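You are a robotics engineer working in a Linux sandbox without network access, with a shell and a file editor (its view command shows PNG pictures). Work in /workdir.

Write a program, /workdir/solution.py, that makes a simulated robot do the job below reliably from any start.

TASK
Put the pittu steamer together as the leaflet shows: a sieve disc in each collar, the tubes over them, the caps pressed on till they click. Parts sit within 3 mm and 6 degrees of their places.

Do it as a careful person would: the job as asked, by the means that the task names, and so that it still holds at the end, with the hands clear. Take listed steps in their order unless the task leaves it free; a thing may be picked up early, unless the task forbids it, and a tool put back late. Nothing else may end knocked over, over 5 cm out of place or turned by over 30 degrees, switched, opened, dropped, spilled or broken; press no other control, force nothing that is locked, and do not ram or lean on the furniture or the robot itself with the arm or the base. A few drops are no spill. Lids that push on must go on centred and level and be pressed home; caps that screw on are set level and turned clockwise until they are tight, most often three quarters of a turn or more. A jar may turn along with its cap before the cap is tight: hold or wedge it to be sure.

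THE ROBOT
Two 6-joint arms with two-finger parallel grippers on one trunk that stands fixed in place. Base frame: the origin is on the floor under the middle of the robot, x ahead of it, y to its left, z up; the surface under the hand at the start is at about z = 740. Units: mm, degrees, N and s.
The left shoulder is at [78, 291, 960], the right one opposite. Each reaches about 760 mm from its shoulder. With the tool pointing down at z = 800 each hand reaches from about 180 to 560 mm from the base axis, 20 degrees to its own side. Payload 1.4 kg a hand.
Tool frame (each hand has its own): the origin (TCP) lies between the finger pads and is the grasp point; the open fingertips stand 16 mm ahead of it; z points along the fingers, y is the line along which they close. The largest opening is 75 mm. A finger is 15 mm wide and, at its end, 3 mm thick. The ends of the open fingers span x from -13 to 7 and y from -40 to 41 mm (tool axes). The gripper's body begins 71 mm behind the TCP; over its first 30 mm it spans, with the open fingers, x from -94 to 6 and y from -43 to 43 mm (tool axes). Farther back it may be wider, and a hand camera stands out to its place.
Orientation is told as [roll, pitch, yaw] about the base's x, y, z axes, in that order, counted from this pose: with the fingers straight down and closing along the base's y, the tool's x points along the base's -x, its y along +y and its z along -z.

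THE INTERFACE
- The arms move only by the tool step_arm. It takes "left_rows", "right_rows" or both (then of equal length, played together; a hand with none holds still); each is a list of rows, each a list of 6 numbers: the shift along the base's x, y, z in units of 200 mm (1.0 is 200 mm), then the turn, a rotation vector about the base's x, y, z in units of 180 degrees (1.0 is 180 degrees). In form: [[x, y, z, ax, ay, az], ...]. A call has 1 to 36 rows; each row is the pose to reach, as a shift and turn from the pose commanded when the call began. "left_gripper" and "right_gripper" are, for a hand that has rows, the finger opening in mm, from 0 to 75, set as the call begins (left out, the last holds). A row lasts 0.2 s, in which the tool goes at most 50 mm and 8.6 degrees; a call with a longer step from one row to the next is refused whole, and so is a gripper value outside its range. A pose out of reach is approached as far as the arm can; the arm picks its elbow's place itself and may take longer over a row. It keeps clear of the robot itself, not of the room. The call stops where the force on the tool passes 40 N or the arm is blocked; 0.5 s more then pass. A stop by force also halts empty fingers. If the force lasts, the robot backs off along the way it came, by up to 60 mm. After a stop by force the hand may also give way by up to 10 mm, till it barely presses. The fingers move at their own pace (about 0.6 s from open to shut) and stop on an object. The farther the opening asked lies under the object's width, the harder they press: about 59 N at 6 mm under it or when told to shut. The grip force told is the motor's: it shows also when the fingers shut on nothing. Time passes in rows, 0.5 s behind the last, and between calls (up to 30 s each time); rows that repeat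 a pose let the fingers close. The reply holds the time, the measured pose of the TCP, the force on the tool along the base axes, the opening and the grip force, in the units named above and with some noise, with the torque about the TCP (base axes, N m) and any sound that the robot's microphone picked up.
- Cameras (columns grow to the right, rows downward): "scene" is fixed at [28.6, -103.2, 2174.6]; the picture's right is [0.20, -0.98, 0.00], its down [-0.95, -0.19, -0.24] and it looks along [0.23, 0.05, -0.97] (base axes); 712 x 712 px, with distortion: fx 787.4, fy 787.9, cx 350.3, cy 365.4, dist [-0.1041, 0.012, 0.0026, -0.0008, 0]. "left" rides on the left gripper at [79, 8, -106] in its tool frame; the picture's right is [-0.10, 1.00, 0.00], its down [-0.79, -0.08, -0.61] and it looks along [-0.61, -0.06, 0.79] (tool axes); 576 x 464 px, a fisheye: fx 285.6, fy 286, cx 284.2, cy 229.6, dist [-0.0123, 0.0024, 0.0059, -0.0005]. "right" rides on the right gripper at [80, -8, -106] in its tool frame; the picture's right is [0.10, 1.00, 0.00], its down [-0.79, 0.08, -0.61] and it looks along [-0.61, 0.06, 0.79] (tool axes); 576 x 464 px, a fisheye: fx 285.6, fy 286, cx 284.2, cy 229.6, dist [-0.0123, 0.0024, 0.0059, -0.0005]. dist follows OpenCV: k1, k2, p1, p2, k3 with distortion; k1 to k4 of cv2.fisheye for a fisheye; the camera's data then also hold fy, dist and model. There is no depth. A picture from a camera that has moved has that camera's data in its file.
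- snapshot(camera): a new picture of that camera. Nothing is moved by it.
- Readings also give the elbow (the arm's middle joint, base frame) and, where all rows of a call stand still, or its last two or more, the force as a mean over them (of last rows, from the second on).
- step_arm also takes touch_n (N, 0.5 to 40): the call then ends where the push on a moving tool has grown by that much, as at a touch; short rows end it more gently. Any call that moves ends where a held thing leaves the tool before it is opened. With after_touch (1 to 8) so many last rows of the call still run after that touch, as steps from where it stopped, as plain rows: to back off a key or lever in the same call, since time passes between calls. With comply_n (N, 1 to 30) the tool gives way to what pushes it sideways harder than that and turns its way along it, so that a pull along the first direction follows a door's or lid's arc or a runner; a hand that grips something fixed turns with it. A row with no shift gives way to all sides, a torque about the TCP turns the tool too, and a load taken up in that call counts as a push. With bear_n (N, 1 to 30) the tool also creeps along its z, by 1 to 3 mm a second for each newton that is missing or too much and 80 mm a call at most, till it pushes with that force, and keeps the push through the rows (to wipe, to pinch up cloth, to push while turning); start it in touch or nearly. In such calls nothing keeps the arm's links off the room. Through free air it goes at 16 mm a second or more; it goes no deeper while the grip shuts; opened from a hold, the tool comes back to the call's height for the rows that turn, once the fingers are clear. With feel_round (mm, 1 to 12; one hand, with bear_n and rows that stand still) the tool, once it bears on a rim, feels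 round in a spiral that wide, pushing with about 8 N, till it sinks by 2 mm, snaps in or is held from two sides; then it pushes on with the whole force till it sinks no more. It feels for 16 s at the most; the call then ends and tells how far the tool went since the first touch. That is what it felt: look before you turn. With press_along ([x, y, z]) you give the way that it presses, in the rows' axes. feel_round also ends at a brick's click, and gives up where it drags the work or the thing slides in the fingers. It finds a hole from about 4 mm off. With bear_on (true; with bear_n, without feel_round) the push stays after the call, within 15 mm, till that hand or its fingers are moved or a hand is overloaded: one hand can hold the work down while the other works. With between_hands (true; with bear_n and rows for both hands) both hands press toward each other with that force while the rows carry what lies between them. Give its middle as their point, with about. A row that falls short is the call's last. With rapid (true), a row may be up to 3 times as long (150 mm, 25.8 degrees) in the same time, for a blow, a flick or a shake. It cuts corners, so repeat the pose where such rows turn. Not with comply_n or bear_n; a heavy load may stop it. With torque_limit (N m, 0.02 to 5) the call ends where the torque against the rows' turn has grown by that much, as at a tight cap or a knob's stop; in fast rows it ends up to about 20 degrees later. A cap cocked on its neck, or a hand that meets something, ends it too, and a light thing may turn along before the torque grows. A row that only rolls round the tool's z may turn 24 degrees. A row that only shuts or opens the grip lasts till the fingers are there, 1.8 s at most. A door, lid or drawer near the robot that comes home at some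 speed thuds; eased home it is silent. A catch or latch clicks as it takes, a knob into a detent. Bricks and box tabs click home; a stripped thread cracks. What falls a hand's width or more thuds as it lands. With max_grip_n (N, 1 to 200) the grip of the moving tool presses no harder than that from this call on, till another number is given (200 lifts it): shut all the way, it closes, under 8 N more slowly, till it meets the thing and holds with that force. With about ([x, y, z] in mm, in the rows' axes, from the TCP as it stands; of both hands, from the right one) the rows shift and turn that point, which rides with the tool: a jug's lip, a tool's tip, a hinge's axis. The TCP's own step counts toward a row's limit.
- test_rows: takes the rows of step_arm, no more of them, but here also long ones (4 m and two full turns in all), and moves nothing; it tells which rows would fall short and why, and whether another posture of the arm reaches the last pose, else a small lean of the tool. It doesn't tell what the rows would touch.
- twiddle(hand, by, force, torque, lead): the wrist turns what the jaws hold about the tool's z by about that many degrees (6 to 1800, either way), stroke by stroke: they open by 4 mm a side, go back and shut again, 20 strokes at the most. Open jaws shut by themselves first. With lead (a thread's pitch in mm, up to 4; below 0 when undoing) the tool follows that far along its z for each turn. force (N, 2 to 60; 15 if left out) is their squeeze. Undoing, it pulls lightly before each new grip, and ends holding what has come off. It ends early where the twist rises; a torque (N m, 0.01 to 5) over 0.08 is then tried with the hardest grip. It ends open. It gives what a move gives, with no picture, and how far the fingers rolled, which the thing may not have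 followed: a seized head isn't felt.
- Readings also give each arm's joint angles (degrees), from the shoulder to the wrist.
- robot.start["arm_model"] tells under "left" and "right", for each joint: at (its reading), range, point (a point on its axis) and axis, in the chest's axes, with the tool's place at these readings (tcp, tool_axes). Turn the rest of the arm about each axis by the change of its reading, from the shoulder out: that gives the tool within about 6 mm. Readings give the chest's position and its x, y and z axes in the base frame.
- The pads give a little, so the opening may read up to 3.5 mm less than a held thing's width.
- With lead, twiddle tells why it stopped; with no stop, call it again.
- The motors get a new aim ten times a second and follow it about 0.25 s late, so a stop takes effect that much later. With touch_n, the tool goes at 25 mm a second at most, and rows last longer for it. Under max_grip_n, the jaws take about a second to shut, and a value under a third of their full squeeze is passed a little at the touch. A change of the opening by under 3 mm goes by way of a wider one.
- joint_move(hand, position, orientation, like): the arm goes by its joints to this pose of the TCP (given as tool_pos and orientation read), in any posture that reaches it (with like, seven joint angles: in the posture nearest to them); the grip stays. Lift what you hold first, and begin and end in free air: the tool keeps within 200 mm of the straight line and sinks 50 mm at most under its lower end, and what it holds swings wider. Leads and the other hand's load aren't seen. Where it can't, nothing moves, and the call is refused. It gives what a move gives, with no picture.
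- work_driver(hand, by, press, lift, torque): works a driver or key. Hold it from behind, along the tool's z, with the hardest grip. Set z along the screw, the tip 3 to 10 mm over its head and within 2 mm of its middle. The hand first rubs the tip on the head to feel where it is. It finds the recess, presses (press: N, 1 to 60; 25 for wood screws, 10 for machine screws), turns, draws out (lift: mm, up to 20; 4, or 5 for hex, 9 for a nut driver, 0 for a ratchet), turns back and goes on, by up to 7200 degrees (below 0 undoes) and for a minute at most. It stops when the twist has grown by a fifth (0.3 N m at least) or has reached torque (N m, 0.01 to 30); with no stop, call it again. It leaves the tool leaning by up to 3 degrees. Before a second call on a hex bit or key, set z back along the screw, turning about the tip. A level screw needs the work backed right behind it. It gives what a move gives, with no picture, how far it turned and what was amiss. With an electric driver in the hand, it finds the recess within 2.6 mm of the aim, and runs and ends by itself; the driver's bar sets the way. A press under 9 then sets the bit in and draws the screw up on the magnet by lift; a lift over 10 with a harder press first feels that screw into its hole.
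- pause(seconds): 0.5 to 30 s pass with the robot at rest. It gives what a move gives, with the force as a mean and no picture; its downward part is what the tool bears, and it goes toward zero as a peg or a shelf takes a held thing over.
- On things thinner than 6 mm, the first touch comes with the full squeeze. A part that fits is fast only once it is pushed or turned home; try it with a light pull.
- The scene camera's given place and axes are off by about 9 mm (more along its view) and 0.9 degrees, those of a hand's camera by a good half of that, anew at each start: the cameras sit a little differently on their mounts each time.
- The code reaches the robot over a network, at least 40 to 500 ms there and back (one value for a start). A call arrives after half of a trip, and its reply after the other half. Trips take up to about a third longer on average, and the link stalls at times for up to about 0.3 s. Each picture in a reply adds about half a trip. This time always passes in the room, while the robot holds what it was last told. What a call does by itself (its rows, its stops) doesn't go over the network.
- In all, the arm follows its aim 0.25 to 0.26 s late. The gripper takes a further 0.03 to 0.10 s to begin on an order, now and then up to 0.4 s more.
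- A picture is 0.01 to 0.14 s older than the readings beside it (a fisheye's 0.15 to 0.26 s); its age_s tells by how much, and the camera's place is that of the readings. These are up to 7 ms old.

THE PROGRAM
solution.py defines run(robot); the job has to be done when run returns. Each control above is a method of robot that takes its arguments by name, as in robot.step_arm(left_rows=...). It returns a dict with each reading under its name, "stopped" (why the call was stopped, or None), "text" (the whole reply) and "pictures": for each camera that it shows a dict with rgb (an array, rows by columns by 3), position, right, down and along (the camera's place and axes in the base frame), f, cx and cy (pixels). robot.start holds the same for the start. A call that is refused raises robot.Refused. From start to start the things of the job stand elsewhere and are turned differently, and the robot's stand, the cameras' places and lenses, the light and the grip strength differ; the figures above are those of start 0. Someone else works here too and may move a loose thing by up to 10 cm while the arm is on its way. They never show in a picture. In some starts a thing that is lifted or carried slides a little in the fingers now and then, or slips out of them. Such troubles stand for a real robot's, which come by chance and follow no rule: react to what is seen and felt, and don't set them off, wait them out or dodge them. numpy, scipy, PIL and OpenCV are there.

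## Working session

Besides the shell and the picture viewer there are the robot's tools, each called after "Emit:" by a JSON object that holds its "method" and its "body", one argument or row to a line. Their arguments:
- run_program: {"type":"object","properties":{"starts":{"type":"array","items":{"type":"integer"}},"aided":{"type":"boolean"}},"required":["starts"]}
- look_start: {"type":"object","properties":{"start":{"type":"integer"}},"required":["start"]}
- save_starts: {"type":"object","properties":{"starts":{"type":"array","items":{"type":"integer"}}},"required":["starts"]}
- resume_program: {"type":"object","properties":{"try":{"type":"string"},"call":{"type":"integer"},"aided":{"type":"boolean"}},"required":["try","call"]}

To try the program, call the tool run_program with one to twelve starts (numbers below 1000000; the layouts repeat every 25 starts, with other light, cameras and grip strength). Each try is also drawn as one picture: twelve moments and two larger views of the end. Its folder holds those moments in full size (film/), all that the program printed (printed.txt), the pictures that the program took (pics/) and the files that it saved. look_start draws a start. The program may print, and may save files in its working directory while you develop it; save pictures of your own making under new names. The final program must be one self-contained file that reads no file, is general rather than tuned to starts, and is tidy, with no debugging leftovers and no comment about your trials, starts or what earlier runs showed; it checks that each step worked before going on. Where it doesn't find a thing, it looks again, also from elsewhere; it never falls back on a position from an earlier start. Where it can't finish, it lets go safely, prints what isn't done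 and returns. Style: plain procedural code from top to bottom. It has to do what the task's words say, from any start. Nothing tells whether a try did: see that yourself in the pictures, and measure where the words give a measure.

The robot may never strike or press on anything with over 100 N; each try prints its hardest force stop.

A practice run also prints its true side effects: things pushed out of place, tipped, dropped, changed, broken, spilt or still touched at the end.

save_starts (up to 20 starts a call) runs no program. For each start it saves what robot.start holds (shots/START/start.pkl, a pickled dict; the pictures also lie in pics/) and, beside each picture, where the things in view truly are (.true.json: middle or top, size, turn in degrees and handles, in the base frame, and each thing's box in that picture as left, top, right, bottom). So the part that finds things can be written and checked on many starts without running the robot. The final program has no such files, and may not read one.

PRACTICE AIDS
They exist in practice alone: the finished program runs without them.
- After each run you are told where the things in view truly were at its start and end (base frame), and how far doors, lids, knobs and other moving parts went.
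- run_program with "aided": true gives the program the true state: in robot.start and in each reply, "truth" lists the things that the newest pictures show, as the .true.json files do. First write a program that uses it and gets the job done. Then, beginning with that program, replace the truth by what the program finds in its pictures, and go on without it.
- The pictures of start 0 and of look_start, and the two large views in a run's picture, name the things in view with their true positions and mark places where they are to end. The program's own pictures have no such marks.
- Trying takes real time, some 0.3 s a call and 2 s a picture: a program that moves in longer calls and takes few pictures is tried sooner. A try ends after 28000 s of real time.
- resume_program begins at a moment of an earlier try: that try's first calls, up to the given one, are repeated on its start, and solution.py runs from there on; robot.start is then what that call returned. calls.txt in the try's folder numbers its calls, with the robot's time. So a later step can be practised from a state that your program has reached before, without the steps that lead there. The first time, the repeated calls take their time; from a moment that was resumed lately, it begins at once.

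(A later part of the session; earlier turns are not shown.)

```bash
cd /workdir && cat src/2_*.py
```

```text
# ---------------------------------------------------------------- pictures

def project(lens, points):
    """Pixels of points given in the camera's frame."""
    x, y, z, k = points[..., 0], points[..., 1], points[..., 2], lens["dist"]
    if lens["model"] == "fisheye":
        out = np.hypot(x, y) + 1e-6
        angle = np.arctan2(out, z)
        bent = np.minimum(angle * angle, 2.0)
        scale = angle * (1 + bent * (k[0] + bent * (k[1] + bent * (k[2] + bent * k[3])))) / out
        u, v = x * scale, y * scale
    else:
        a, b = x / z, y / z
        bent = np.minimum(a * a + b * b, 1.5)
        scale = 1 + bent * (k[0] + bent * (k[1] + bent * k[4]))
        u = a * scale + 2 * k[2] * a * b + k[3] * (bent + 2 * a * a)
        v = b * scale + k[2] * (bent + 2 * b * b) + 2 * k[3] * a * b
    return np.stack([lens["f"] * u + lens["cx"], lens["fy"] * v + lens["cy"]], -1)


def pixels(shot, points):
    return project(shot["lens"], carry(inv(shot["pose"]), points))


def sample(image, where, method=cv2.INTER_LINEAR):
    """The image's values at an array of pixels; zero outside it."""
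    flat = where.reshape(-1, 2).astype(np.float32)
    padded = np.vstack([flat, np.zeros((-len(flat) % 256, 2), np.float32)]).reshape(-1, 256, 2)
    if not len(flat):
        return np.zeros(where.shape[:-1] + image.shape[2:])
    values = cv2.remap(image, padded, None, method).reshape((-1,) + image.shape[2:])
    return values[:len(flat)].reshape(where.shape[:-1] + image.shape[2:])


def read_camera(picture):
    pose = shift(*picture["position"])
    pose[:3, :3] = Rotation.from_matrix(np.array([picture[key] for key in ("right", "down", "along")]).T).as_matrix()
    return pose


def camera_pose(job, camera):
    if camera == "scene":
        return nudge(job["scene"]["pose"], job["scene"]["error"])
    arm = job["arms"][camera]
    return tool_pose(arm) @ nudge(arm["mount"], arm["error"][MOUNT])


def open_view(job, shot):
    """1 where the picture shows the room, 0 where the robot itself or the lens's rim is in the way."""
    lens, mask = shot["lens"], np.ones(shot["colour"].shape[:2], np.uint8)
    for hand, arm in job["arms"].items():
        if hand == shot["camera"]:
            to_camera = inv(nudge(arm["mount"], arm["error"][MOUNT]))
            mask &= cv2.circle(np.zeros_like(mask), (int(lens["cx"]), int(lens["cy"])), 300, 1, -1)
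            body = [(x, y, z) for x in (-94, 7) for y in (-43, 43) for z in (-70, -101)]
            body += [(-10, y, -150) for y in (-35, 35)]
            fingers = [(FINGER_CORNERS + (0, arm["opening"] / 2, 0)) * (1, side, 1) for side in (1, -1)]
            for corners in fingers + [body]:
                spots = project(lens, carry(to_camera, corners))
                cv2.fillConvexPoly(mask, cv2.convexHull(spots.astype(np.int32)), 0)
        else:
            centres, radii = body_balls(arm, true_joints(arm)[None], arm["opening"])
            sizes = (radii + 8) * lens["f"] / norm(centres[0] - shot["pose"][:3, 3], axis=1)
            for (u, v), size in zip(pixels(shot, centres[0]), sizes):
                cv2.circle(mask, (int(u), int(v)), int(size), 0, -1)
    return cv2.erode(mask, np.ones((7, 7), np.uint8), borderValue=0).astype(np.float32)


def prepare(job, camera, picture, fingers_too=False):
    """A picture with what the fits need: colour, edge directions, and redness beside the table's wood."""
    red, green, blue = np.moveaxis(picture["rgb"].astype(np.float32), -1, 0)
    light = (red + green + blue) / 3
    colour = cv2.GaussianBlur(np.dstack([light, 1.2 * (red - blue), 0.6 * (red - 2 * green + blue)]), (0, 0), 0.6)
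    redness = np.log(cv2.GaussianBlur(red + 4, (0, 0), 0.9) / cv2.GaussianBlur(blue + 4, (0, 0), 0.9))
    lens = {key: picture[key] for key in ("f", "fy", "cx", "cy", "model")}
    lens["dist"] = [float(k) for k in picture["dist"]]
    shot = dict(camera=camera, lens=lens, colour=colour, pose=camera_pose(job, camera))
    shot["mask"] = open_view(job, shot)
    if camera not in job["wood"]:
        spots = pixels(shot, np.c_[disc_grid(300, 12) * (0.6, 1.5) + (480, 0), np.full(len(disc_grid(300, 12)), TABLE)])
        spots = spots[sample(shot["mask"], spots) > 0.99]
        reds = sample(redness, spots)
        wooden = reds > np.percentile(reds, 80) - 0.15
        job["wood"][camera] = np.median(sample(light, spots)[wooden]), np.median(reds[wooden])
    shot["colour"] /= job["wood"][camera][0]
    across, down = cv2.Sobel(colour, -1, 1, 0) / 8, cv2.Sobel(colour, -1, 0, 1) / 8
    xx, yy, xy = (across * across).sum(2), (down * down).sum(2), (across * down).sum(2)
    tensor = cv2.GaussianBlur(np.dstack([xx - yy, 2 * xy, xx + yy]), (0, 0), 0.9)
    tint = np.clip((redness - job["wood"][camera][1]) / 0.25, -1, 1)
    shot["cues"] = np.dstack([tensor[..., :2] / (tensor[..., 2:] + 0.03**2), tint])
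    if not fingers_too:
        shot["cues"] *= shot["mask"][..., None]
    return shot


def marks_of(shot, kind, pose, blockers=()):
    """A part's marks in the base frame, without those that the picture cannot show, and the share that is left."""
    eye = shot["pose"][:3, 3]
    marks = outline(kind, carry(inv(pose), eye))
    marks[:, :3], marks[:, 3:6] = carry(pose, marks[:, :3]), marks[:, 3:6] @ pose[:3, :3].T
    free = sample(shot["mask"], pixels(shot, marks[:, :3])) > 0.99
    for other, other_pose in blockers:
        if free.any():
            back = inv(other_pose)
            free[free] = ~hides(other, carry(back, marks[free, :3]), carry(back, eye))
    return marks[free], free.mean() if len(free) else 0.0


def match(shot, marks, points, cues):
    """How well the edges and the tints agree with the picture, for each trial place of the marks' points."""
    normals = pixels(shot, marks[:, :3] + marks[:, 3:6]) - pixels(shot, marks[:, :3])
    double = 2 * np.arctan2(normals[:, 1], normals[:, 0])
    values, edge = sample(cues, pixels(shot, points.astype(np.float32))), marks[:, 7] == 0
    edges = (values[:, edge, 0] * np.cos(double[edge]) + values[:, edge, 1] * np.sin(double[edge])).sum(1)
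    tints = (values[:, ~edge, 2] * marks[~edge, 7]).sum(1) + 0.5
    return edges / max(edge.sum(), 12) * np.clip(0.45 + 0.7 * tints / ((~edge).sum() + 1), 0.1, 1)


def find_edges(shot, marks, window):
    """Pixels from each mark to its edge, pixels per mm there, and how distinct the edge is."""
    spots = pixels(shot, marks[:, :3])
    normals = pixels(shot, marks[:, :3] + marks[:, 3:6] * 0.1) - spots
    scale = norm(normals, axis=1)
    normals /= scale[:, None]
    offsets = np.arange(-window - 1.5, window + 1.51, 0.5)
    lines = spots[:, None] + normals[:, None] * offsets[:, None]
    beside = normals[:, None, ::-1] * (1, -1)
    profile = sum(sample(shot["colour"], lines + beside * k, cv2.INTER_CUBIC) for k in (-1, 0, 1)) / 3
    slope, light = profile[:, 4:-2] - profile[:, 2:-4], profile[..., 0]
    inner, outer = light[:, 3:-3] - light[:, :-6], light[:, 3:-3] - light[:, 6:]
    ridge = np.minimum(inner, outer) / 2 + (inner + outer) / 4
    response = np.choose(marks[:, 6:7].astype(int), [norm(slope, axis=2), slope[..., 0], ridge])
    before, here, after, offsets = response[:, :-2], response[:, 1:-1], response[:, 2:], offsets[4:-4]
    peaks = np.where((here >= before) & (here >= after), np.maximum(here, 0), 0)
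    best = np.arange(len(marks)), (np.sqrt(peaks) * (1 - 0.6 * (offsets / window) ** 2)).argmax(1)
    bend = np.minimum(before[best] - 2 * here[best] + after[best], -1e-6)
    found = offsets[best[1]] + 0.5 * np.clip(0.5 * (before[best] - after[best]) / bend, -0.5, 0.5)
    return found, scale * 10, peaks[best] ** 2 / (peaks[best] ** 2 + 0.06**2)


def shift_per_step(marks, origin):
    """How far each mark moves along its normal for a step about origin."""
    return np.c_[marks[:, 3:6], np.radians(np.cross(marks[:, :3] - origin, marks[:, 3:6]))]


def fit_pose(shot, marks_at, pose, spread, random):
    """Fits an outline to the picture, near pose as far as the covariance spread allows.

    Returns the step from pose, the information that the picture gives on it, and the quality of the fit.
    """
    step, values, vectors = np.zeros(6), *np.linalg.eigh(spread)
    root = vectors * np.sqrt(np.maximum(values, 0))
    marks = marks_at(pose)
    if len(marks) < 14:
        return step, np.zeros((6, 6)), 0.0
    per_mm = shot["lens"]["f"] / norm(marks[:, :3].mean(0) - shot["pose"][:3, 3])
    doubt = per_mm * norm(shift_per_step(marks, pose[:3, 3]) @ root, axis=1).max()
    width = 1.6
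    while doubt * width > 1.5 and len(marks) >= 14:
        reach = doubt * width
        steps = step + np.vstack([np.zeros(6), random.normal(size=(int(min(150 + 4 * reach**2, 3000)), 6)) @ root.T * width])
        few, here = marks[::1 + len(marks) // 70], nudge(pose, step)[:3, 3]
        swings = Rotation.from_rotvec(steps[:, 3:] - step[3:], degrees=True).as_matrix()
        points = (few[:, :3] - here) @ swings.transpose(0, 2, 1) + (pose[:3, 3] + steps[:, :3])[:, None]
        cues = cv2.GaussianBlur(shot["cues"], (0, 0), min(reach / 10, 2.5)) if reach > 8 else shot["cues"]
        step = steps[match(shot, few, points, cues).argmax()]
        marks = marks_at(nudge(pose, step))
        width *= 0.3
    for window in (5, 4, 3, 2, 2) if doubt > 2 else (3, 2, 2):
        moved = nudge(pose, step)
        marks = marks_at(moved)
        edges = marks[marks[:, 7] == 0]
        if len(edges) < 12:
            return step, np.zeros((6, 6)), 0.0
        found, scale, distinct = find_edges(shot, edges, window)
        noise = window / 3
        weights = distinct / (1 + (found / noise) ** 2) / noise**2
        rows = shift_per_step(edges, moved[:3, 3]) * scale[:, None]
        info = rows.T @ (rows * weights[:, None])
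        step = spread @ np.linalg.solve(np.eye(6) + info @ spread, rows.T @ (weights * found) + info @ step)
    marks = marks_at(nudge(pose, step))
    return step, info, match(shot, marks, marks[None, :, :3], shot["cues"])[0]


def fit_sieve(shot, pose):
    """Fits a disc to the two rings of its holes. Returns its pose and the information on it, or None."""
    line, eye = np.arange(-26, 26.1, 0.25), shot["pose"][:3, 3]
    face = carry(pose, np.dstack([*np.meshgrid(line, line), np.full((len(line), len(line)), SIEVE_FACE)]))
    light = sample(shot["colour"][..., 0], pixels(shot, face), cv2.INTER_CUBIC)
    xx, yy, xy = (ndimage.gaussian_filter(light, 4, order) for order in ((2, 0), (0, 2), (1, 1)))
    dip = ((xx + yy) / 2 - np.hypot((xx - yy) / 2, xy)) * (sample(shot["mask"], pixels(shot, face)) > 0.99)
    dip *= dip == ndimage.maximum_filter(dip, 13)
    holes = face[dip > max(0.5 * np.sort(dip, None)[-8], 0)]
    if len(holes) < 11:
        return None

    def misfit(step):
        back = inv(nudge(pose, np.r_[step, 0]))
        start, rays = carry(back, eye), (holes - eye) @ back[:3, :3].T
        out = norm(start[:2] + rays[:, :2] * (SIEVE_FACE - start[2]) / rays[:, 2:], axis=1)
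        return np.r_[out - np.where(out < np.mean(SIEVE_RINGS), *SIEVE_RINGS), step[2:] / 40]

    centre = max(disc_grid(8, 0.7), key=lambda offset: np.exp(-misfit(np.r_[offset, 0, 0, 0]) ** 2).sum())
    fit = min((least_squares(misfit, np.r_[centre, 0, tilt], loss="arctan", f_scale=0.4) for tilt in disc_grid(6, 6)),
              key=lambda trial: trial.cost)
    count = (abs(fit.fun[:-3]) < 0.35).sum()
    log("  sieve", fit.x, count, "of", len(holes), level=2)  #dev
    if count < max(11, 0.55 * len(holes)):
        return None
    return nudge(pose, np.r_[fit.x, 0]), np.pad(fit.jac.T @ fit.jac / 0.12**2, (0, 1))


# ---------------------------------------------------------------- the filter

ARM_MEAN = np.array([[0, 0.9, 0.1, 0.4, 0, 0], [1, 0, 0, 0, -1.15, 0], [0, 0, 0, 0, 0, 0], [0, 0, 2, 0, 0, 0],
                     [0.05, 0.02, 0.01, 0.02, 0.03, 0.02]]).ravel()
ARM_SPREAD = np.array([[0.7, 0.5, 0.4, 2.3, 1.8, 2.0], [3, 2.5, 2, 0.2, 0.3, 0.1], [0.5, 0.5, 0.5, 0.1, 0.1, 0.1],
                       [4.5, 3.5, 6, 0.3, 0.3, 0.3], [0.06, 0.05, 0.05, 0.06, 0.08, 0.08]]).ravel()
GOOD_FIT, CLEAR_FIT = 0.3, 0.55


def states(owner):
    return slice(owner["slot"], owner["slot"] + owner["size"])


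def forget(job, part, spread):
    """Cuts a part's ties to the other estimates and gives it this covariance."""
    job["spread"][states(part), :] = job["spread"][:, states(part)] = 0
    job["spread"][states(part), states(part)] = spread


def arm_effect(job, arm, point):
    """The step about point by which the tool is off, for each state of the filter."""
    base = true_base(arm)
    frames = links(arm["hand"], base, true_joints(arm))
    effect = np.zeros((6, len(job["spread"])))
    moves = jacobian(arm["hand"], frames, point)
    effect[:, states(arm)] = np.c_[moves, lever(base[:3, 3], point), lever(frames[-1][:3, 3], point),
                                   np.zeros((6, 6)), moves * arm["play"]]
    return effect


def camera_effect(job, camera, point):
    swing = lever(camera_pose(job, camera)[:3, 3], point)
    if camera == "scene":
        effect = np.zeros((6, len(job["spread"])))
        effect[:, states(job["scene"])] = swing
        return effect
    arm = job["arms"][camera]
    effect = arm_effect(job, arm, point)
    effect[:, states(arm)][:, MOUNT] = swing @ in_axes(tool_pose(arm))
    return effect


def part_effect(job, part):
    if part["arm"] is None:
        effect = np.zeros((6, len(job["spread"])))
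        effect[:, states(part)] = np.eye(6)
        return effect
    effect = arm_effect(job, part["arm"], part_pose(part)[:3, 3])
    effect[:, states(part)] = in_axes(tool_pose(part["arm"]))
    return effect


def measurement_noise(shot, origin, step, info):
    """The covariance of a fit, with room for the errors that its marks share."""
    sight = origin - shot["pose"][:3, 3]
    noise = 3 * inv(info + np.eye(6) * 1e-5) + np.diag([0.2, 0.2, 0.2, 0.12, 0.12, 0.12]) ** 2
    noise[:3, :3] += np.outer(sight, sight) * 0.004**2
    noise[:3, :3] += np.eye(3) * ((0.15 * norm(sight) / shot["lens"]["f"]) ** 2 + (0.03 * norm(step[:3])) ** 2)
    return noise


def correct(job, effect, step, noise):
    """The Kalman update for a measured step, of which effect tells how it follows from the states."""
    gain = job["spread"] @ effect.T @ inv(effect @ job["spread"] @ effect.T + noise)
    change = gain @ step
    job["spread"] -= gain @ effect @ job["spread"]
    job["spread"] = (job["spread"] + job["spread"].T) / 2
    for owner in (*job["arms"].values(), job["scene"]):
        owner["error"] = owner["error"] + change[states(owner)]
    for part in job["parts"]:
        if part["pose"] is not None:
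            part["pose"] = nudge(part["pose"], change[states(part)])


def unbiased(step, info, spread):
    """Takes the pull of the prior back out of a fitted step."""
    return step + inv(info + np.eye(6) * 1e-5) @ np.linalg.solve(spread + np.eye(6) * 1e-9, step)


def fit_mount(job, shot):
    """Finds how a hand's camera sits on its mount from the fingers that it shows."""
    arm = job["arms"][shot["camera"]]
    tool = tool_pose(arm)
    eye = carry(inv(tool), shot["pose"][:3, 3])

    def marks_at(pose):
        marks = finger_outline(arm["opening"], eye)
        return np.c_[carry(pose, marks[:, :3]), marks[:, 3:6] @ pose[:3, :3].T, marks[:, 6:]]

    effect = arm_effect(job, arm, tool[:3, 3]) - camera_effect(job, arm["hand"], tool[:3, 3])
    spread = effect @ job["spread"] @ effect.T
    step, info, quality = fit_pose(shot, marks_at, tool, spread, job["random"])
    if quality > GOOD_FIT:
        correct(job, effect, unbiased(step, info, spread), 2 * inv(info + np.eye(6) * 1e-5) + np.eye(6) * 0.1**2)
    return quality > GOOD_FIT


def blockers_of(job, part):
    return [(other["kind"], part_pose(other)) for other in known(job) if other is not part]


def slack_of(part, amount):
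    """The covariance of how far a part may have got from its estimate; a held one slides and turns between the pads."""
    turning, little = 2.0 * (part["kind"] == "lid"), min(amount, 2.0) / amount
    if part["arm"] is not None:
        swing = lever(UP * part["arm"]["plan"]["grip"]["ahead"], part["pose"][:3, 3])
        rolling = 2.5 if part["kind"] == "pot" else 0.4
        return swing @ np.diag([1.0, 0.3 * little, 1.0, rolling * little, 1.2, 0.4 * little]) ** 2 @ swing.T * amount**2
    if part["seat"] is None:
        return np.diag([1.0, 1.0, 0.0, 0.0, 0.0, turning]) ** 2 * amount**2
    if part["done"]:
        return np.diag([0.6, 0.6, 0.2 * little, 0.3 * little, 0.3 * little, turning / 2]) ** 2 * amount**2
    return np.diag([1.0, 1.0, 1.5 * little, 1.5 * little, 1.5 * little, turning]) ** 2 * amount**2


def shows_hole(shot, pose):
    """Whether the dark hole of a collar shows where a disc at pose would cover it."""
    hole, rim = disc_grid(3, 1.5), circle(np.arange(12) * np.pi / 6) * 23 + UP * 4
    light = [sample(shot["colour"][..., 0], pixels(shot, carry(pose, points)))
             for points in (np.c_[hole, np.full(len(hole), -11.0)], rim)]
    log("  hole", round(np.median(light[0]) / np.median(light[1]), 2), level=2)  #dev
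    return np.median(light[0]) < 0.25 * np.median(light[1])


def locate(job, shot, part, amount):
    """Fits a part near its estimate, with so much slack.

    Returns the fit, False where the part is not there, or None where the picture cannot tell.
    """
    shot["pose"] = camera_pose(job, shot["camera"])
    pose, kind, slack = part_pose(part), part["kind"], slack_of(part, amount)
    origin, eye = pose[:3, 3], shot["pose"][:3, 3]
    blockers = [(other, at) for other, at in blockers_of(job, part) if may_hide(eye, pose, kind, at, other)]
    marks, share = marks_of(shot, kind, pose, blockers)
    if share < 0.25 or len(marks) < 18 or SHAPES[kind]["radius"] * shot["lens"]["f"] / norm(origin - eye) < 7:
        return None
    effect = part_effect(job, part) - camera_effect(job, shot["camera"], origin)
    expected = effect @ job["spread"] @ effect.T + np.eye(6) * 1e-4
    own = effect[:, states(part)]
    spread = expected + own @ slack @ own.T + np.diag([0.4, 0.4, 0.4, 0.1, 0.1, 0.1]) ** 2
    step, info, quality = fit_pose(shot, lambda at: marks_of(shot, kind, at, blockers)[0], pose, spread, job["random"])
    measured = unbiased(step, info, spread)
    sieve = kind == "disc" and norm(origin - eye) < 250 and fit_sieve(shot, nudge(pose, step))
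    if sieve:
        step = measured = step_between(pose, sieve[0])
        info, quality = sieve[1], 0.9
    elif kind == "disc" and part["seat"]:
        return False if share > 0.7 and shows_hole(shot, pose) else None
    part["quality"] = quality  #dev
    if quality < (GOOD_FIT if amount < 4 else CLEAR_FIT - 0.1):
        return False if share > 0.6 else None
    return dict(pose=nudge(pose, step), quality=quality, effect=effect, expected=expected, spread=spread, slack=slack,
                step=measured, noise=measurement_noise(shot, origin, step, info))


def track(job, shot, part, amounts):
    """Locates a part, with more and more slack till the fit is clear, and learns from that.

    A part that lies far from its estimate is taken to have moved. Returns what locate does.
    """
    fit = locate(job, shot, part, amounts[0])
    for amount in amounts[1:]:
        if fit is False or fit and fit["quality"] < CLEAR_FIT:
            trial = locate(job, shot, part, amount)
            fit = trial if trial and trial["quality"] > (fit and fit["quality"]) + 0.1 else fit
    if fit:
        surprise = fit["step"] @ np.linalg.solve(fit["expected"] + fit["noise"], fit["step"])
        part["surprise"], part["quality"] = surprise, fit["quality"]  #dev
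        if surprise > 25:
            job["spread"][states(part), states(part)] += fit["slack"]
            surprise = fit["step"] @ np.linalg.solve(fit["spread"] + fit["noise"], fit["step"])
        correct(job, fit["effect"], fit["step"], fit["noise"] * max(1.0, surprise / 12))
    return fit


def may_hide(eye, pose, kind, other_pose, other_kind):
    """Whether the other part is near enough to the line of sight to hide some of this one."""
    (middle, reach), (other, other_reach) = [
        (carry(at, UP * SHAPES[name]["height"] / 2), np.hypot(SHAPES[name]["radius"], SHAPES[name]["height"] / 2))
        for at, name in ((pose, kind), (other_pose, other_kind))]
    share = np.clip((other - eye) @ (middle - eye) / norm(middle - eye) ** 2, 0, 1)
    return norm(eye + share * (middle - eye) - other) < reach + other_reach


# ---------------------------------------------------------------- finding things on the table

CELL = 4.0
TILE = 16
AREA_CORNER = np.array([190.0, -670.0])
AREA_CELLS = (11 * TILE, 20 * TILE)


def cell_places():
    return np.moveaxis(np.indices(AREA_CELLS), 0, -1) * CELL + AREA_CORNER


def score_map(shot, kind, blockers):
    """For each cell of the table, how well the part would match there and how much the picture counts."""
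    places, scores, counts = cell_places(), np.zeros(AREA_CELLS), np.zeros(AREA_CELLS)
    eye = shot["pose"][:3, 3]
    for i in range(0, AREA_CELLS[0], TILE):
        for j in range(0, AREA_CELLS[1], TILE):
            tile = np.s_[i:i + TILE, j:j + TILE]
            feet = np.c_[places[tile].reshape(-1, 2), np.full(TILE * TILE, TABLE)]
            middle = feet.mean(0)
            size = SHAPES[kind]["radius"] * shot["lens"]["f"] / norm(middle - eye)
            if size < 7 or not sample(shot["mask"], pixels(shot, feet[::5] + UP * SHAPES[kind]["height"] / 2)).any():
                continue
            marks = outline(kind, eye - middle)
            if kind == "lid":
                marks = marks[(norm(marks[:, :2], axis=1) > 80) | (marks[:, 7] != 0)]
            marks = marks[::1 + len(marks) // 60]
            points = feet[:, None] + marks[:, :3]
            few = points[:, ::6].reshape(-1, 3)
            free = sample(shot["mask"], pixels(shot, few)) > 0.99
            for other, pose in blockers:
                if may_hide(eye, shift(*middle), "pot", pose, other):
                    free &= ~hides(other, carry(inv(pose), few), carry(inv(pose), eye))
            share = free.reshape(len(feet), -1).mean(1)
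            marks[:, :3] += middle
            scores[tile] = (match(shot, marks, points, shot["cues"]) / np.maximum(share, 0.6)).reshape(TILE, TILE)
            counts[tile] = (np.clip(2 * share - 0.6, 0, 1) * min(size / 14, 1)).reshape(TILE, TILE)
    return scores, counts


def best_cells(scores, count, apart):
    """The count highest peaks of a map, as (place, score)."""
    places, scores, peaks = cell_places(), scores.copy(), []
    for _ in range(count):
        cell = np.unravel_index(scores.argmax(), scores.shape)
        peaks.append((places[cell], scores[cell]))
        scores[norm(places - places[cell], axis=2) < apart] = -1
    return peaks


def on_wood(shot, kind, place):
    """Whether the table shows round a part at place, unlike round a drawing or a thing beyond its edge."""
    ring = circle(np.arange(24) * np.pi / 12) * (SHAPES[kind]["radius"] + 12) + (*place, TABLE)
    spots = pixels(shot, ring)[sample(shot["mask"], pixels(shot, ring)) > 0.99]
    return (sample(shot["cues"], spots)[:, 2] > -0.7).sum() > 0.3 * len(spots)


def standing(shot, kind, place):
    """The pose of a part that stands at place, the lid turned as it matches best, and its score."""
    options = []
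    for yaw in range(0, 120, 6) if kind == "lid" else (0,):
        pose = shift(*place, TABLE) @ turn(2, float(yaw))
        marks = marks_of(shot, kind, pose)[0]
        trials = marks[:, :3] + np.c_[disc_grid(4, 2), np.zeros(13)][:, None]
        options.append((pose, match(shot, marks, trials, shot["cues"]).max() if len(marks) >= 14 else 0.0))
    return max(options, key=lambda option: option[1])
```

```bash
cd /workdir && cat src/3_*.py src/4_*.py src/5_*.py
```

```text
# ---------------------------------------------------------------- the state of the job

def known(job, kind=None):
    return [part for part in job["parts"] if part["pose"] is not None and kind in (None, part["kind"])]


def seated(job, kind=None):
    return [part for part in known(job, kind) if part["done"]]


def loose(job, kind=None):
    return [part for part in known(job, kind) if not part["done"]]


def missing(job, kind=None):
    return [part for part in job["parts"] if part["pose"] is None and kind in (None, part["kind"])]


def stack_of(part):
    """The part and all that it sits on."""
    return [] if part is None else [part] + stack_of(part["seat"] and part["seat"][0])


def give_up(part):
    """Notes that it is not known any more where the part is."""
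    if part["arm"] is not None:
        part["arm"]["held"] = None
    part.update(pose=None, arm=None, seat=None, done=False)


def read_pose(reply, hand):
    pose = shift(*reply[hand + "_tool_pos"])
    pose[:3, :3] = Rotation.from_euler("xyz", reply[hand + "_orientation"], degrees=True).as_matrix()
    return pose @ DOWN


def note(job, reply):
    """Takes over the readings of a reply."""
    job["clicked"] |= "snap" in str(reply.get("heard"))
    for hand, arm in job["arms"].items():
        read = solve_joints(hand, nominal_base(hand), read_pose(reply, hand))
        listed = np.delete(reply[hand + "_joint angles"], 2)
        read = listed if read is None or abs(read - listed).max() > 0.5 else read
        moved = np.where(abs(read - arm["read"]) > 0.06, read - arm["read"], 0)
        arm["play"] = np.clip(arm["play"] - moved / np.maximum(arm["error"][BACKLASH], 0.05), -1, 1)
        arm["read"], arm["opening"] = read, float(reply[hand + "_gripper_width"])
        arm["force"] = np.array(reply[hand + "_ft_force"], float)
        kept = np.exp(-(norm(moved) + 0.3) / 25)
        stray = arm["slot"] + np.arange(arm["size"])[STRAY]
        weight = 0 if arm["held"] is None else SHAPES[arm["held"]["kind"]]["weight"]
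        arm["error"][STRAY] *= kept
        job["spread"][stray, :] *= kept
        job["spread"][:, stray] *= kept
        job["spread"][stray, stray] += (1 - kept**2) * (ARM_SPREAD[STRAY] * (1.3 + weight / 2)) ** 2
    return reply


def begin(robot):
    """The job's state at the start: nothing found yet, nothing calibrated."""
    start = robot.start
    kinds = ["pot", "lid"] + ["disc"] * 3 + ["tube"] * 3 + ["cap"] * 3
    parts = [dict(kind=kind, slot=66 + 6 * i, size=6, pose=None, arm=None, seat=None, done=False, moves=0, failed=[])
             for i, kind in enumerate(kinds)]
    job = dict(robot=robot, parts=parts, arms={}, random=np.random.default_rng(1), wood={}, clicked=False,
               clutter=np.zeros(AREA_CELLS, bool), inside=np.full(AREA_CELLS, np.inf),
               scene=dict(slot=60, size=6, error=np.zeros(6), pose=read_camera(start["pictures"]["scene"])),
               spread=np.diag(np.r_[ARM_SPREAD, ARM_SPREAD, 8, 8, 12, 0.8, 0.8, 0.8, np.zeros(6 * len(kinds))] ** 2))
    for i, hand in enumerate(SIDE):
        read = np.delete(start[hand + "_joint angles"], 2)
        job["arms"][hand] = dict(hand=hand, slot=30 * i, size=30, error=ARM_MEAN.copy(), read=read, held=None,
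                                 play=np.zeros(6), command=read, friction=FRICTION.copy(), droop=DROOP.copy(),
                                 mount=inv(read_pose(start, hand)) @ read_camera(start["pictures"][hand]))
        wrist_pitch, base_x = 30 * i + 3, 30 * i + 6
        tie = np.eye(len(job["spread"]))
        tie[base_x, wrist_pitch] = 4.2
        job["spread"] = tie @ job["spread"] @ tie.T
    note(job, start)
    return job


# ---------------------------------------------------------------- moving the soft joints
# A joint moves only once its command leads it by its friction (in degrees). The commands allow for that and
# for the load, and each free move refines the figures.

STIFFNESS = np.array([1.4, 1.4, 1.4, 0.175, 0.175, 0.175])
FRICTION = np.array([0.48, 0.68, 0.62, 1.0, 1.0, 0.85])
FRICTION_PER_LOAD = 0.15
DROOP = np.array([0.0, -0.1, 0.0, 0.0, 0.0, 0.0])
LINK_WEIGHTS = ((1, (0, 0, 140), 12.0), (2, (130, 0, 50), 10.0), (3, (0, 0, -50), 5.0),
                (6, GRIPPER_MIDDLE, GRIPPER_WEIGHT))
ROW_UNITS = np.array([200.0] * 3 + [180.0] * 3)


def motor_pose(hand, joints):
    return links(hand, nominal_base(hand), joints)[-1]


def friction_at(arm, joints):
    frames = links(arm["hand"], nominal_base(arm["hand"]), joints)
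    borne = sum(torques(arm["hand"], frames, carry(frames[link], middle), weight) * (np.arange(6) <= link)
                for link, middle, weight in LINK_WEIGHTS)
    return arm["friction"] + FRICTION_PER_LOAD * abs(borne + load_torques(arm, joints)) / STIFFNESS


def at_ease(arm):
    """The command that leaves every joint in the middle of its friction."""
    return arm["read"] + arm["droop"] - load_torques(arm, arm["read"]) / STIFFNESS


def take_command(job, arm, joints):
    """Sets the command outright, where it is not known any more."""
    pose = motor_pose(arm["hand"], joints)
    angles = Rotation.from_matrix((pose @ DOWN)[:3, :3]).as_euler("xyz", degrees=True)
    arm["command"] = joints
    try:
        note(job, job["robot"].joint_move(hand=arm["hand"], position=pose[:3, 3].tolist(), orientation=angles.tolist(),
                                          like=np.insert(joints, 2, 0.0).tolist()))
    except job["robot"].Refused as refusal:
        log("joint_move refused", refusal)  #dev
        return False
    return True


def send(job, arm, commands, opening=None):
    """Plays joint commands, one a row. Returns why the arm was stopped, or None."""
    hand, rows, last = arm["hand"], [], arm["command"]
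    for command in commands:
        step = step_between(motor_pose(hand, last), motor_pose(hand, command))
        count = int(max(norm(step[:3]) / 45, norm(step[3:]) / 7.7)) + 1
        rows += list(np.linspace(last, command, count + 1)[1:])
        last = command
    for first in range(0, len(rows), 36):
        origin, batch = motor_pose(hand, arm["command"]), rows[first:first + 36]
        order = {hand + "_rows": [(step_between(origin, motor_pose(hand, row)) / ROW_UNITS).tolist() for row in batch]}
        if opening is not None:
            order[hand + "_gripper"] = float(opening)
        reply = note(job, job["robot"].step_arm(**order))
        arm["command"], arm["reply"] = batch[-1], reply
        if reply["stopped"]:
            log("STOPPED", reply["stopped"], reply["text"][:300])  #dev
            take_command(job, arm, at_ease(arm))
            return reply["stopped"]
    return None


def set_jaws(job, arm, opening):
    return send(job, arm, [at_ease(arm)] * 4, opening)


def glide(job, arm, waypoints, speed=40.0, opening=None, free=True):
    """Moves smoothly through true joint angles at up to speed mm a row. Returns why it was stopped, or None."""
    corners = np.vstack([true_joints(arm), waypoints])
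    legs = np.abs(np.diff(corners, axis=0))
    lengths = np.r_[0, np.cumsum(np.maximum(norm(legs[:, :3] * (8, 8, 6), axis=1), legs[:, 3:].max(1) * 6) + 1e-6)]
    share = np.linspace(0, 1, int(1.5 * lengths[-1] / speed + np.sqrt(lengths[-1]) / 5) + 3)[1:]
    reached = lengths[-1] * share**2 * (3 - 2 * share)
    push, last, commands = np.zeros(6), corners[0], []
    for joints in np.array([np.interp(reached, lengths, column) for column in corners.T]).T:
        push, last = np.clip(push + (joints - last) / 0.08, -1, 1), joints
        play = ((1 - abs(push)) * arm["play"] - push) * arm["error"][BACKLASH]
        motors = joints - joint_error(arm, joints - arm["error"][JOINTS]) - play
        lead = push * friction_at(arm, motors)
        commands.append(motors + lead + arm["droop"] - load_torques(arm, motors) / STIFFNESS)
    stopped = send(job, arm, commands + commands[-1:] * 3 + [commands[-1] - lead], opening)
    miss = arm["read"] - motors
    log("  glide", arm["hand"][0], len(commands), "push", push.round(1), "miss", miss, level=2)  #dev
    if free and not stopped:
        if abs(miss).max() > 4:
            take_command(job, arm, at_ease(arm))
            return "held back"
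        miss = np.clip(miss, -0.6, 0.6) * (abs(push) == 1)
        arm["droop"] -= 0.15 * miss
        arm["friction"] = np.clip(arm["friction"] - 0.15 * miss * push, 0.5 * FRICTION, 1.7 * FRICTION)
    return stopped


def settle(job, arm, joints, point, within, tries=5):
    """Corrects the posture till a point that rides with the tool is within so many mm of its aim, seen from above.

    The last millimetres are left to the wrist, whose steps are the finest.
    """
    wanted = tool_pose(arm, joints)
    for attempt in range(tries + 1):
        now = true_joints(arm)
        pose = tool_pose(arm)
        off, swing = carry(wanted, point) - carry(pose, point), norm(step_between(pose, wanted)[3:])
        log("  settle", attempt, off, round(swing, 2), level=2)  #dev
        if norm(off[:2]) < within and abs(off[2]) < 1.5 * within + 0.5 and swing < 1.6:
            return True
        if attempt == tries:
            break
        goal = joints
        if norm(off[:2]) < 3.5 and abs(off[2]) < 1.5 * within + 0.3 and swing < 1.0:
            moves = jacobian(arm["hand"], links(arm["hand"], true_base(arm), now), carry(pose, point))[:2, 3:5]
            goal = now + np.r_[0, 0, 0, np.linalg.solve(moves, off[:2]), 0]
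        if glide(job, arm, [np.where(abs(goal - now) > 0.08, goal, now)]):
            break
    return False


# ---------------------------------------------------------------- keeping clear

REST = np.array([-12.0, -22.0, 105.0, 80.0, 90.0, 0.0])
CLUTTER_HEIGHT = 270.0
TRUNK = ((175.0, 865.0), (130.0, 1000.0))
ROOMY = 30.0
TIGHT = 5.0


def known(job, kind=None):
    return [part for part in job["parts"] if part["pose"] is not None and kind in (None, part["kind"])]


def seated(job, kind=None):
    return [part for part in known(job, kind) if part["done"]]


def loose(job, kind=None):
    return [part for part in known(job, kind) if not part["done"]]


def skin(kind):
    """Points on the outside of a part, in its frame."""
    solids = SHAPES[kind]["solids"]
    floor = disc_grid(solids[0][0] - 5, 25)
    rings = [circle(np.linspace(0, 2 * np.pi, int(radius / 4) + 4, endpoint=False)) * radius + UP * z
             for radius, low, high in solids for z in np.linspace(low, high, int((high - low) / 30) + 2)]
    return np.vstack(rings + [np.c_[floor, np.zeros(len(floor))]])


def on_map(values, points):
    """The values of a map of the table under points."""
    cells = np.clip(np.round((points[..., :2] - AREA_CORNER) / CELL).astype(int), 0, np.array(AREA_CELLS) - 1)
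    return values[cells[..., 0], cells[..., 1]]


def gaps_to(part, points):
    local = carry(inv(part_pose(part)), points)
    out, z = np.hypot(local[..., 0], local[..., 1]), local[..., 2]
    return np.min([np.hypot(np.maximum(out - radius, 0), np.maximum(np.maximum(low - z, z - high), 0))
                   for radius, low, high in SHAPES[part["kind"]]["solids"]], axis=0)


def clearance(job, arm, postures, opening, load=None, skip=()):
    """The least gap between the arm with its load (kind, pose in the tool's frame) and all else, for each posture.

    The parts in skip are meant to be touched by the fingers and the load, and so is the table, by the load.
    """
    centres, radii = body_balls(arm, postures, opening)
    gaps = centres[..., 2] - TABLE - radii + 14 * (radii < 2)
    if load is not None:
        points = carry(links(arm["hand"], true_base(arm), postures)[-1] @ load[1], skin(load[0]))
        centres, radii = np.concatenate([centres, points], 1), np.r_[radii, np.zeros(points.shape[1])]
        gaps = np.c_[gaps, points[..., 2] - TABLE + (ROOMY if skip else 0)]
    for front, top in TRUNK:
        beside = np.hypot(np.maximum(centres[..., 0] - front, 0), np.maximum(centres[..., 2] - top, 0))
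        gaps = np.minimum(gaps, np.where(radii < 40, beside - radii + 8, np.inf))
    above = np.maximum(centres[..., 2] - TABLE - CLUTTER_HEIGHT, 0)
    gaps = np.minimum(gaps, np.hypot(on_map(job["room"], centres), above) - radii)
    for part in known(job):
        if part["arm"] is None:
            gaps = np.minimum(gaps, gaps_to(part, centres) - radii + ROOMY * (radii < 2) * (part in skip))
    for other in job["arms"].values():
        if other is not arm:
            balls, sizes = body_balls(other, true_joints(other)[None], other["opening"])
            for ball, size in zip(balls[0, sizes > 10][::2], sizes[sizes > 10][::2]):
                gaps = np.minimum(gaps, norm(centres - ball, axis=2) - radii - size - 40)
    return gaps.min(1)


def route(job, arm, goal, opening):
    """The postures by which to reach goal with room to spare, or None where there is no way."""
    nodes, load = [true_joints(arm), goal, REST], arm["held"] and (arm["held"]["kind"], arm["held"]["pose"])
    for end in nodes[:2]:
        pose = tool_pose(arm, end)
        inward = -circle(np.radians([bearing_of(arm["hand"], pose[:3, 3])]))[0]
        detours = [joints_for(arm, shift(*(inward * pull + UP * rise)) @ pose)
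                   for rise in (0, 50, 110, 170, 230) for pull in (0, 70, 150) if rise or pull]
        nodes += [joints for joints in detours if joints is not None]
    nodes = np.array(nodes)
    lengths = norm((nodes[:, None] - nodes) * (8, 8, 6, 4, 3, 1.5), axis=2)
    weights, checked = lengths + 60, np.zeros(lengths.shape, bool)
    while True:
        totals, before = dijkstra(weights, indices=0, return_predecessors=True)
        path = [1]
        while path[0]:
            path.insert(0, before[path[0]])
        legs = [(a, b) for a, b in zip(path, path[1:]) if not checked[a, b]]
        if not legs:
            log("  route", len(path) - 1, round(totals[1]), len(nodes), checked.sum() // 2, level=2)  #dev
            return nodes[path[1:]] if totals[1] < 1e6 else None
        for a, b in legs:
            postures = np.linspace(nodes[a], nodes[b], int(lengths[a, b] / 18) + 3)[1:-1]
            gaps = clearance(job, arm, postures, opening, load)
            crowding = np.mean(np.maximum(ROOMY + 10 - gaps, 0) ** 2) / 40
            weights[a, b] = weights[b, a] = 60 + lengths[a, b] * (1 + crowding) + 1e6 * (gaps.min() < 2)
            checked[a, b] = checked[b, a] = True


# ---------------------------------------------------------------- choosing grips and places
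# A grip: at is the point of the part that is gripped, ahead how far that lies beyond the TCP, width the part's width
# there, open the opening round it, back how far from it the empty hand waits, leans how the fingers may lean.
# A step: the part goes on a part of another kind, at one of points, depth deep, best within reach of a shoulder.

STEEP, FLAT = (0, 10, 18, 26, 33, 39, 45, 52), (60, 68, 75, 82)
GRIPS = [
    dict(kind="pot", at=(0, 84, 75), ahead=6, width=4.0, open=40, back=50, leans=STEEP),
    dict(kind="pot", at=(0, -84, 75), ahead=6, width=4.0, open=40, back=50, leans=STEEP),
    dict(kind="lid", at=(0, 52, 23), ahead=9, width=48.5, open=68, back=45, leans=STEEP),
    dict(kind="lid", at=(0, -52, 23), ahead=9, width=48.5, open=68, back=45, leans=STEEP),
    dict(kind="disc", at=(0, 0, 16), ahead=9, width=10.5, open=30, back=45, leans=STEEP),
    dict(kind="tube", at=(0, 0, 76), ahead=0, width=59.0, open=75, back=85, leans=STEEP),
    dict(kind="tube", at=(0, 0, 108), ahead=0, width=53.0, open=75, back=60, leans=FLAT),
    dict(kind="cap", at=(0, 0, 26), ahead=7, width=18.2, open=40, back=40, leans=STEEP),
]
STEPS = {
    "lid": dict(on="pot", points=[UP * 74], depth=8, reach=520),
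    "disc": dict(on="lid", points=[centre + UP * 21 for centre in COLLARS], depth=5, reach=505),
    "tube": dict(on="lid", points=[centre + UP * 10 for centre in COLLARS], depth=16, reach=485),
    "cap": dict(on="tube", points=[UP * 114], depth=11, reach=455),
}
SWINGS = (0, 20, -20, 40, -40, 65, -65)
LIFT = 40.0
AWKWARD = 70.0
NO_PLAN = dict(cost=np.inf)


def tool_at(grip, foot, yaw, lean):
    """The tool pose that holds a part standing at foot."""
    return shift(*foot) @ turn(2, float(yaw)) @ aim(grip["at"], 0.0, float(lean)) @ shift(0, 0, -grip["ahead"])


def stack_of(part):
    """The part and all that it sits on."""
    return [] if part is None else [part] + stack_of(part["seat"] and part["seat"][0])


def seat_place(seat):
    """A seat is a part and a point in its frame, or None and a point on the table."""
    return np.array(seat[1]) if seat[0] is None else carry(seat[0]["pose"], seat[1])


def best_yaw(job, arm, grip, foot, lean, skip, yaws=None):
    """The least cost of holding a part at foot, lifting it there and drawing back, and the yaw that has it."""
    bearing, options = bearing_of(arm["hand"], foot), []
    for yaw in bearing + np.array(SWINGS) if yaws is None else yaws:
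        pose, swing = tool_at(grip, foot, yaw, lean), abs((yaw - bearing + 180) % 360 - 180)
        ways = pose, shift(0, 0, LIFT) @ pose, pose @ shift(0, 0, -grip["back"] / 2), pose @ shift(0, 0, -grip["back"])
        postures = [joints_for(arm, way) for way in ways if swing < 70]
        if postures and all(joints is not None for joints in postures):
            options.append((yaw, swing, postures))
    if not options:
        return np.inf, None
    yaws, swings, postures = map(np.array, zip(*options))
    load = grip["kind"], inv(tool_at(grip, (0, 0, 0), 0, lean))
    laden = clearance(job, arm, postures[:, :2].reshape(-1, 6), grip["open"], load, skip)
    empty = clearance(job, arm, postures[:, 2:].reshape(-1, 6), grip["open"], None, skip)
    gaps = np.minimum(laden, empty).reshape(-1, 2).min(1)
    costs = (0.15 * swings + 0.3 * abs(lean - 20) + np.maximum(62 - postures[..., 2].min(1), 0) ** 2 / 40
             + np.maximum(ROOMY - gaps, 0) ** 2 / 20 + np.where(gaps < TIGHT, np.inf, 0))
    return costs.min(), yaws[costs.argmin()]


def ways_to_grip(job, part):
    """Each way to grip a part, with its cost. The lid is gripped by a collar, across the line to its middle."""
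    if part["arm"] is not None:
        return [dict(part["arm"]["plan"], cost=0.0)]
    ways, heading = [], np.degrees(np.arctan2(part["pose"][1, 0], part["pose"][0, 0]))
    for arm in job["arms"].values():
        for grip in (grip for grip in GRIPS if grip["kind"] == part["kind"]):
            for lean in grip["leans"]:
                yaws = heading - 90 * np.sign(grip["at"][1]) + np.array([0, 120, 240]) if part["kind"] == "lid" else None
                cost, yaw = best_yaw(job, arm, grip, part["pose"][:3, 3], lean, stack_of(part), yaws)
                cost += 15 * part["failed"].count((arm["hand"], lean)) + 5 * len(part["failed"])
                ways.append(dict(cost=cost, part=part, arm=arm, grip=grip, lean=lean, pick_yaw=yaw))
    return sorted(ways, key=lambda way: way["cost"])


def plan_move(job, part, seats):
    """The cheapest way to bring part to one of seats, a list of (seat, its own cost), in one go."""
    best = NO_PLAN
    for way in ways_to_grip(job, part):
        for seat, extra in seats:
            if way["cost"] + extra < best["cost"]:
                strain, yaw = best_yaw(job, way["arm"], way["grip"], seat_place(seat), way["lean"],
                                       [part] + stack_of(seat[0]) + seated(job, "disc"))
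                if way["cost"] + extra + strain < best["cost"]:
                    best = dict(way, cost=way["cost"] + extra + strain, strain=strain, seat=seat, place_yaw=yaw)
    return best


def cheapest(plans):
    return min([NO_PLAN, *plans], key=lambda plan: plan["cost"])


def shoulder_near(part):
    return nominal_base("left" if part_pose(part)[1, 3] > 0 else "right")[:2, 3]


def free_seats(job, kind):
    """The seats that still wait for this kind of part; those farthest from the arm cost least."""
    taken = [seat_place(part["seat"]) for part in seated(job, kind)]
    seats = [(parent, point) for parent in known(job, STEPS[kind]["on"]) for point in STEPS[kind]["points"]
             if all(norm(seat_place((parent, point)) - place) > 10 for place in taken)]
    shoulder = np.mean([shoulder_near(part) for part in loose(job, kind)], axis=0)
    spans = [norm(seat_place(seat)[:2] - shoulder) for seat in seats]
    return [(seat, (max(spans) - span) * (0.6 if kind == "tube" else 0.1)) for seat, span in zip(seats, spans)]


def gap_beside(part, places, radius):
    """The gap on the table between a part and something of this radius at one or many places."""
    return norm(places - part_pose(part)[:2, 3], axis=-1) - SHAPES[part["kind"]]["radius"] - radius


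def choose_site(job, pot):
    """Where to build: in easy reach of the arms, with the fewest things to move first."""
    sites = np.vstack([pot["pose"][:2, 3], cell_places()[::2, ::2].reshape(-1, 2)])
    costs = np.where((on_map(job["floor"], sites) < 115) | (sites[:, 0] < 395), np.inf, 45.0)
    costs[0] = 0
    for part in loose(job):
        if part is not pot:
            beyond = np.maximum(norm(sites - shoulder_near(part), axis=1) - STEPS[part["kind"]]["reach"], 0)
            costs += beyond**2 / (150 if part["kind"] == "lid" else 450)
            costs[1:] += (gap_beside(part, sites[1:], 96) < 12) * (300 if part["kind"] == "lid" else 22)
    return sites[costs.argmin()]


def plan_aside(job, part, site):
    """A move of the part to a spot on the table with room round it, in easy reach and out of the steamer's way."""
    spots, radius, seats = cell_places()[::5, ::5].reshape(-1, 2), SHAPES[part["kind"]]["radius"], []
    room = np.min([on_map(job["floor"], spots) - radius, norm(spots - site, axis=1) - 130 - radius]
                  + [gap_beside(other, spots, radius) for other in known(job) if other["arm"] is None], axis=0)
    for hand in SIDE:
        shoulder = nominal_base(hand)[:2, 3]
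        costs = (abs(norm(spots - shoulder, axis=1) - 430) / 10 + np.maximum(60 - room, 0) ** 2 / 60
                 + abs(spots[:, 1] - shoulder[1]) / 60 + np.maximum(norm(site - shoulder) - 450, 0) / 5)
        costs[room < 15] = np.inf
        for _ in range(6):
            best = costs.argmin()
            seats.append(((None, np.r_[spots[best], TABLE]), costs[best]))
            costs[norm(spots - spots[best], axis=1) < 55] = np.inf
    return plan_move(job, part, seats)


def plan_site(job, pot):
    """The next move toward having the pot in easy reach, if one is needed and can be made."""
    site = choose_site(job, pot)
    if pot["moves"] > 0 or len(pot["failed"]) > 2 or norm(site - pot["pose"][:2, 3]) < 1:
        return NO_PLAN
    in_the_way = [part for part in loose(job) if part is not pot and gap_beside(part, site, 96) < 12]
    if in_the_way:
        return cheapest(plan_aside(job, part, site) for part in in_the_way)
    return plan_move(job, pot, [((None, np.r_[site, TABLE]), 0)])


def plan_next(job, kind):
    """The next move toward seating a part of this kind: bringing things nearer, making room, or the part itself."""
    pot, parts = known(job, "pot")[0], loose(job, kind)
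    site = part_pose(pot)[:2, 3]
    for arm in job["arms"].values():
        if arm["held"] is not None:
            again = arm["held"] in parts and (arm["hand"], arm["plan"]["lean"]) not in arm["held"]["failed"]
            plan = plan_move(job, arm["held"], free_seats(job, kind)) if again else NO_PLAN
            return plan if plan is not NO_PLAN else plan_aside(job, arm["held"], site)
    plan = plan_site(job, pot) if kind == "lid" and parts[0]["seat"] is None else NO_PLAN
    if plan is NO_PLAN:
        plan = cheapest(plan_move(job, part, free_seats(job, kind)) for part in parts)
    if plan is NO_PLAN or plan["strain"] > AWKWARD:
        relay = cheapest(plan_aside(job, part, site) for part in parts if part["moves"] < 2)
        plan = plan if relay is NO_PLAN else relay
    if plan is NO_PLAN:
        plan = cheapest(plan_aside(job, other, site) for other in loose(job) if other is not pot and other["moves"] < 2
                        and any(other is not part and gap_beside(part, other["pose"][:2, 3], 0) < 150 for part in parts))
    return plan
```

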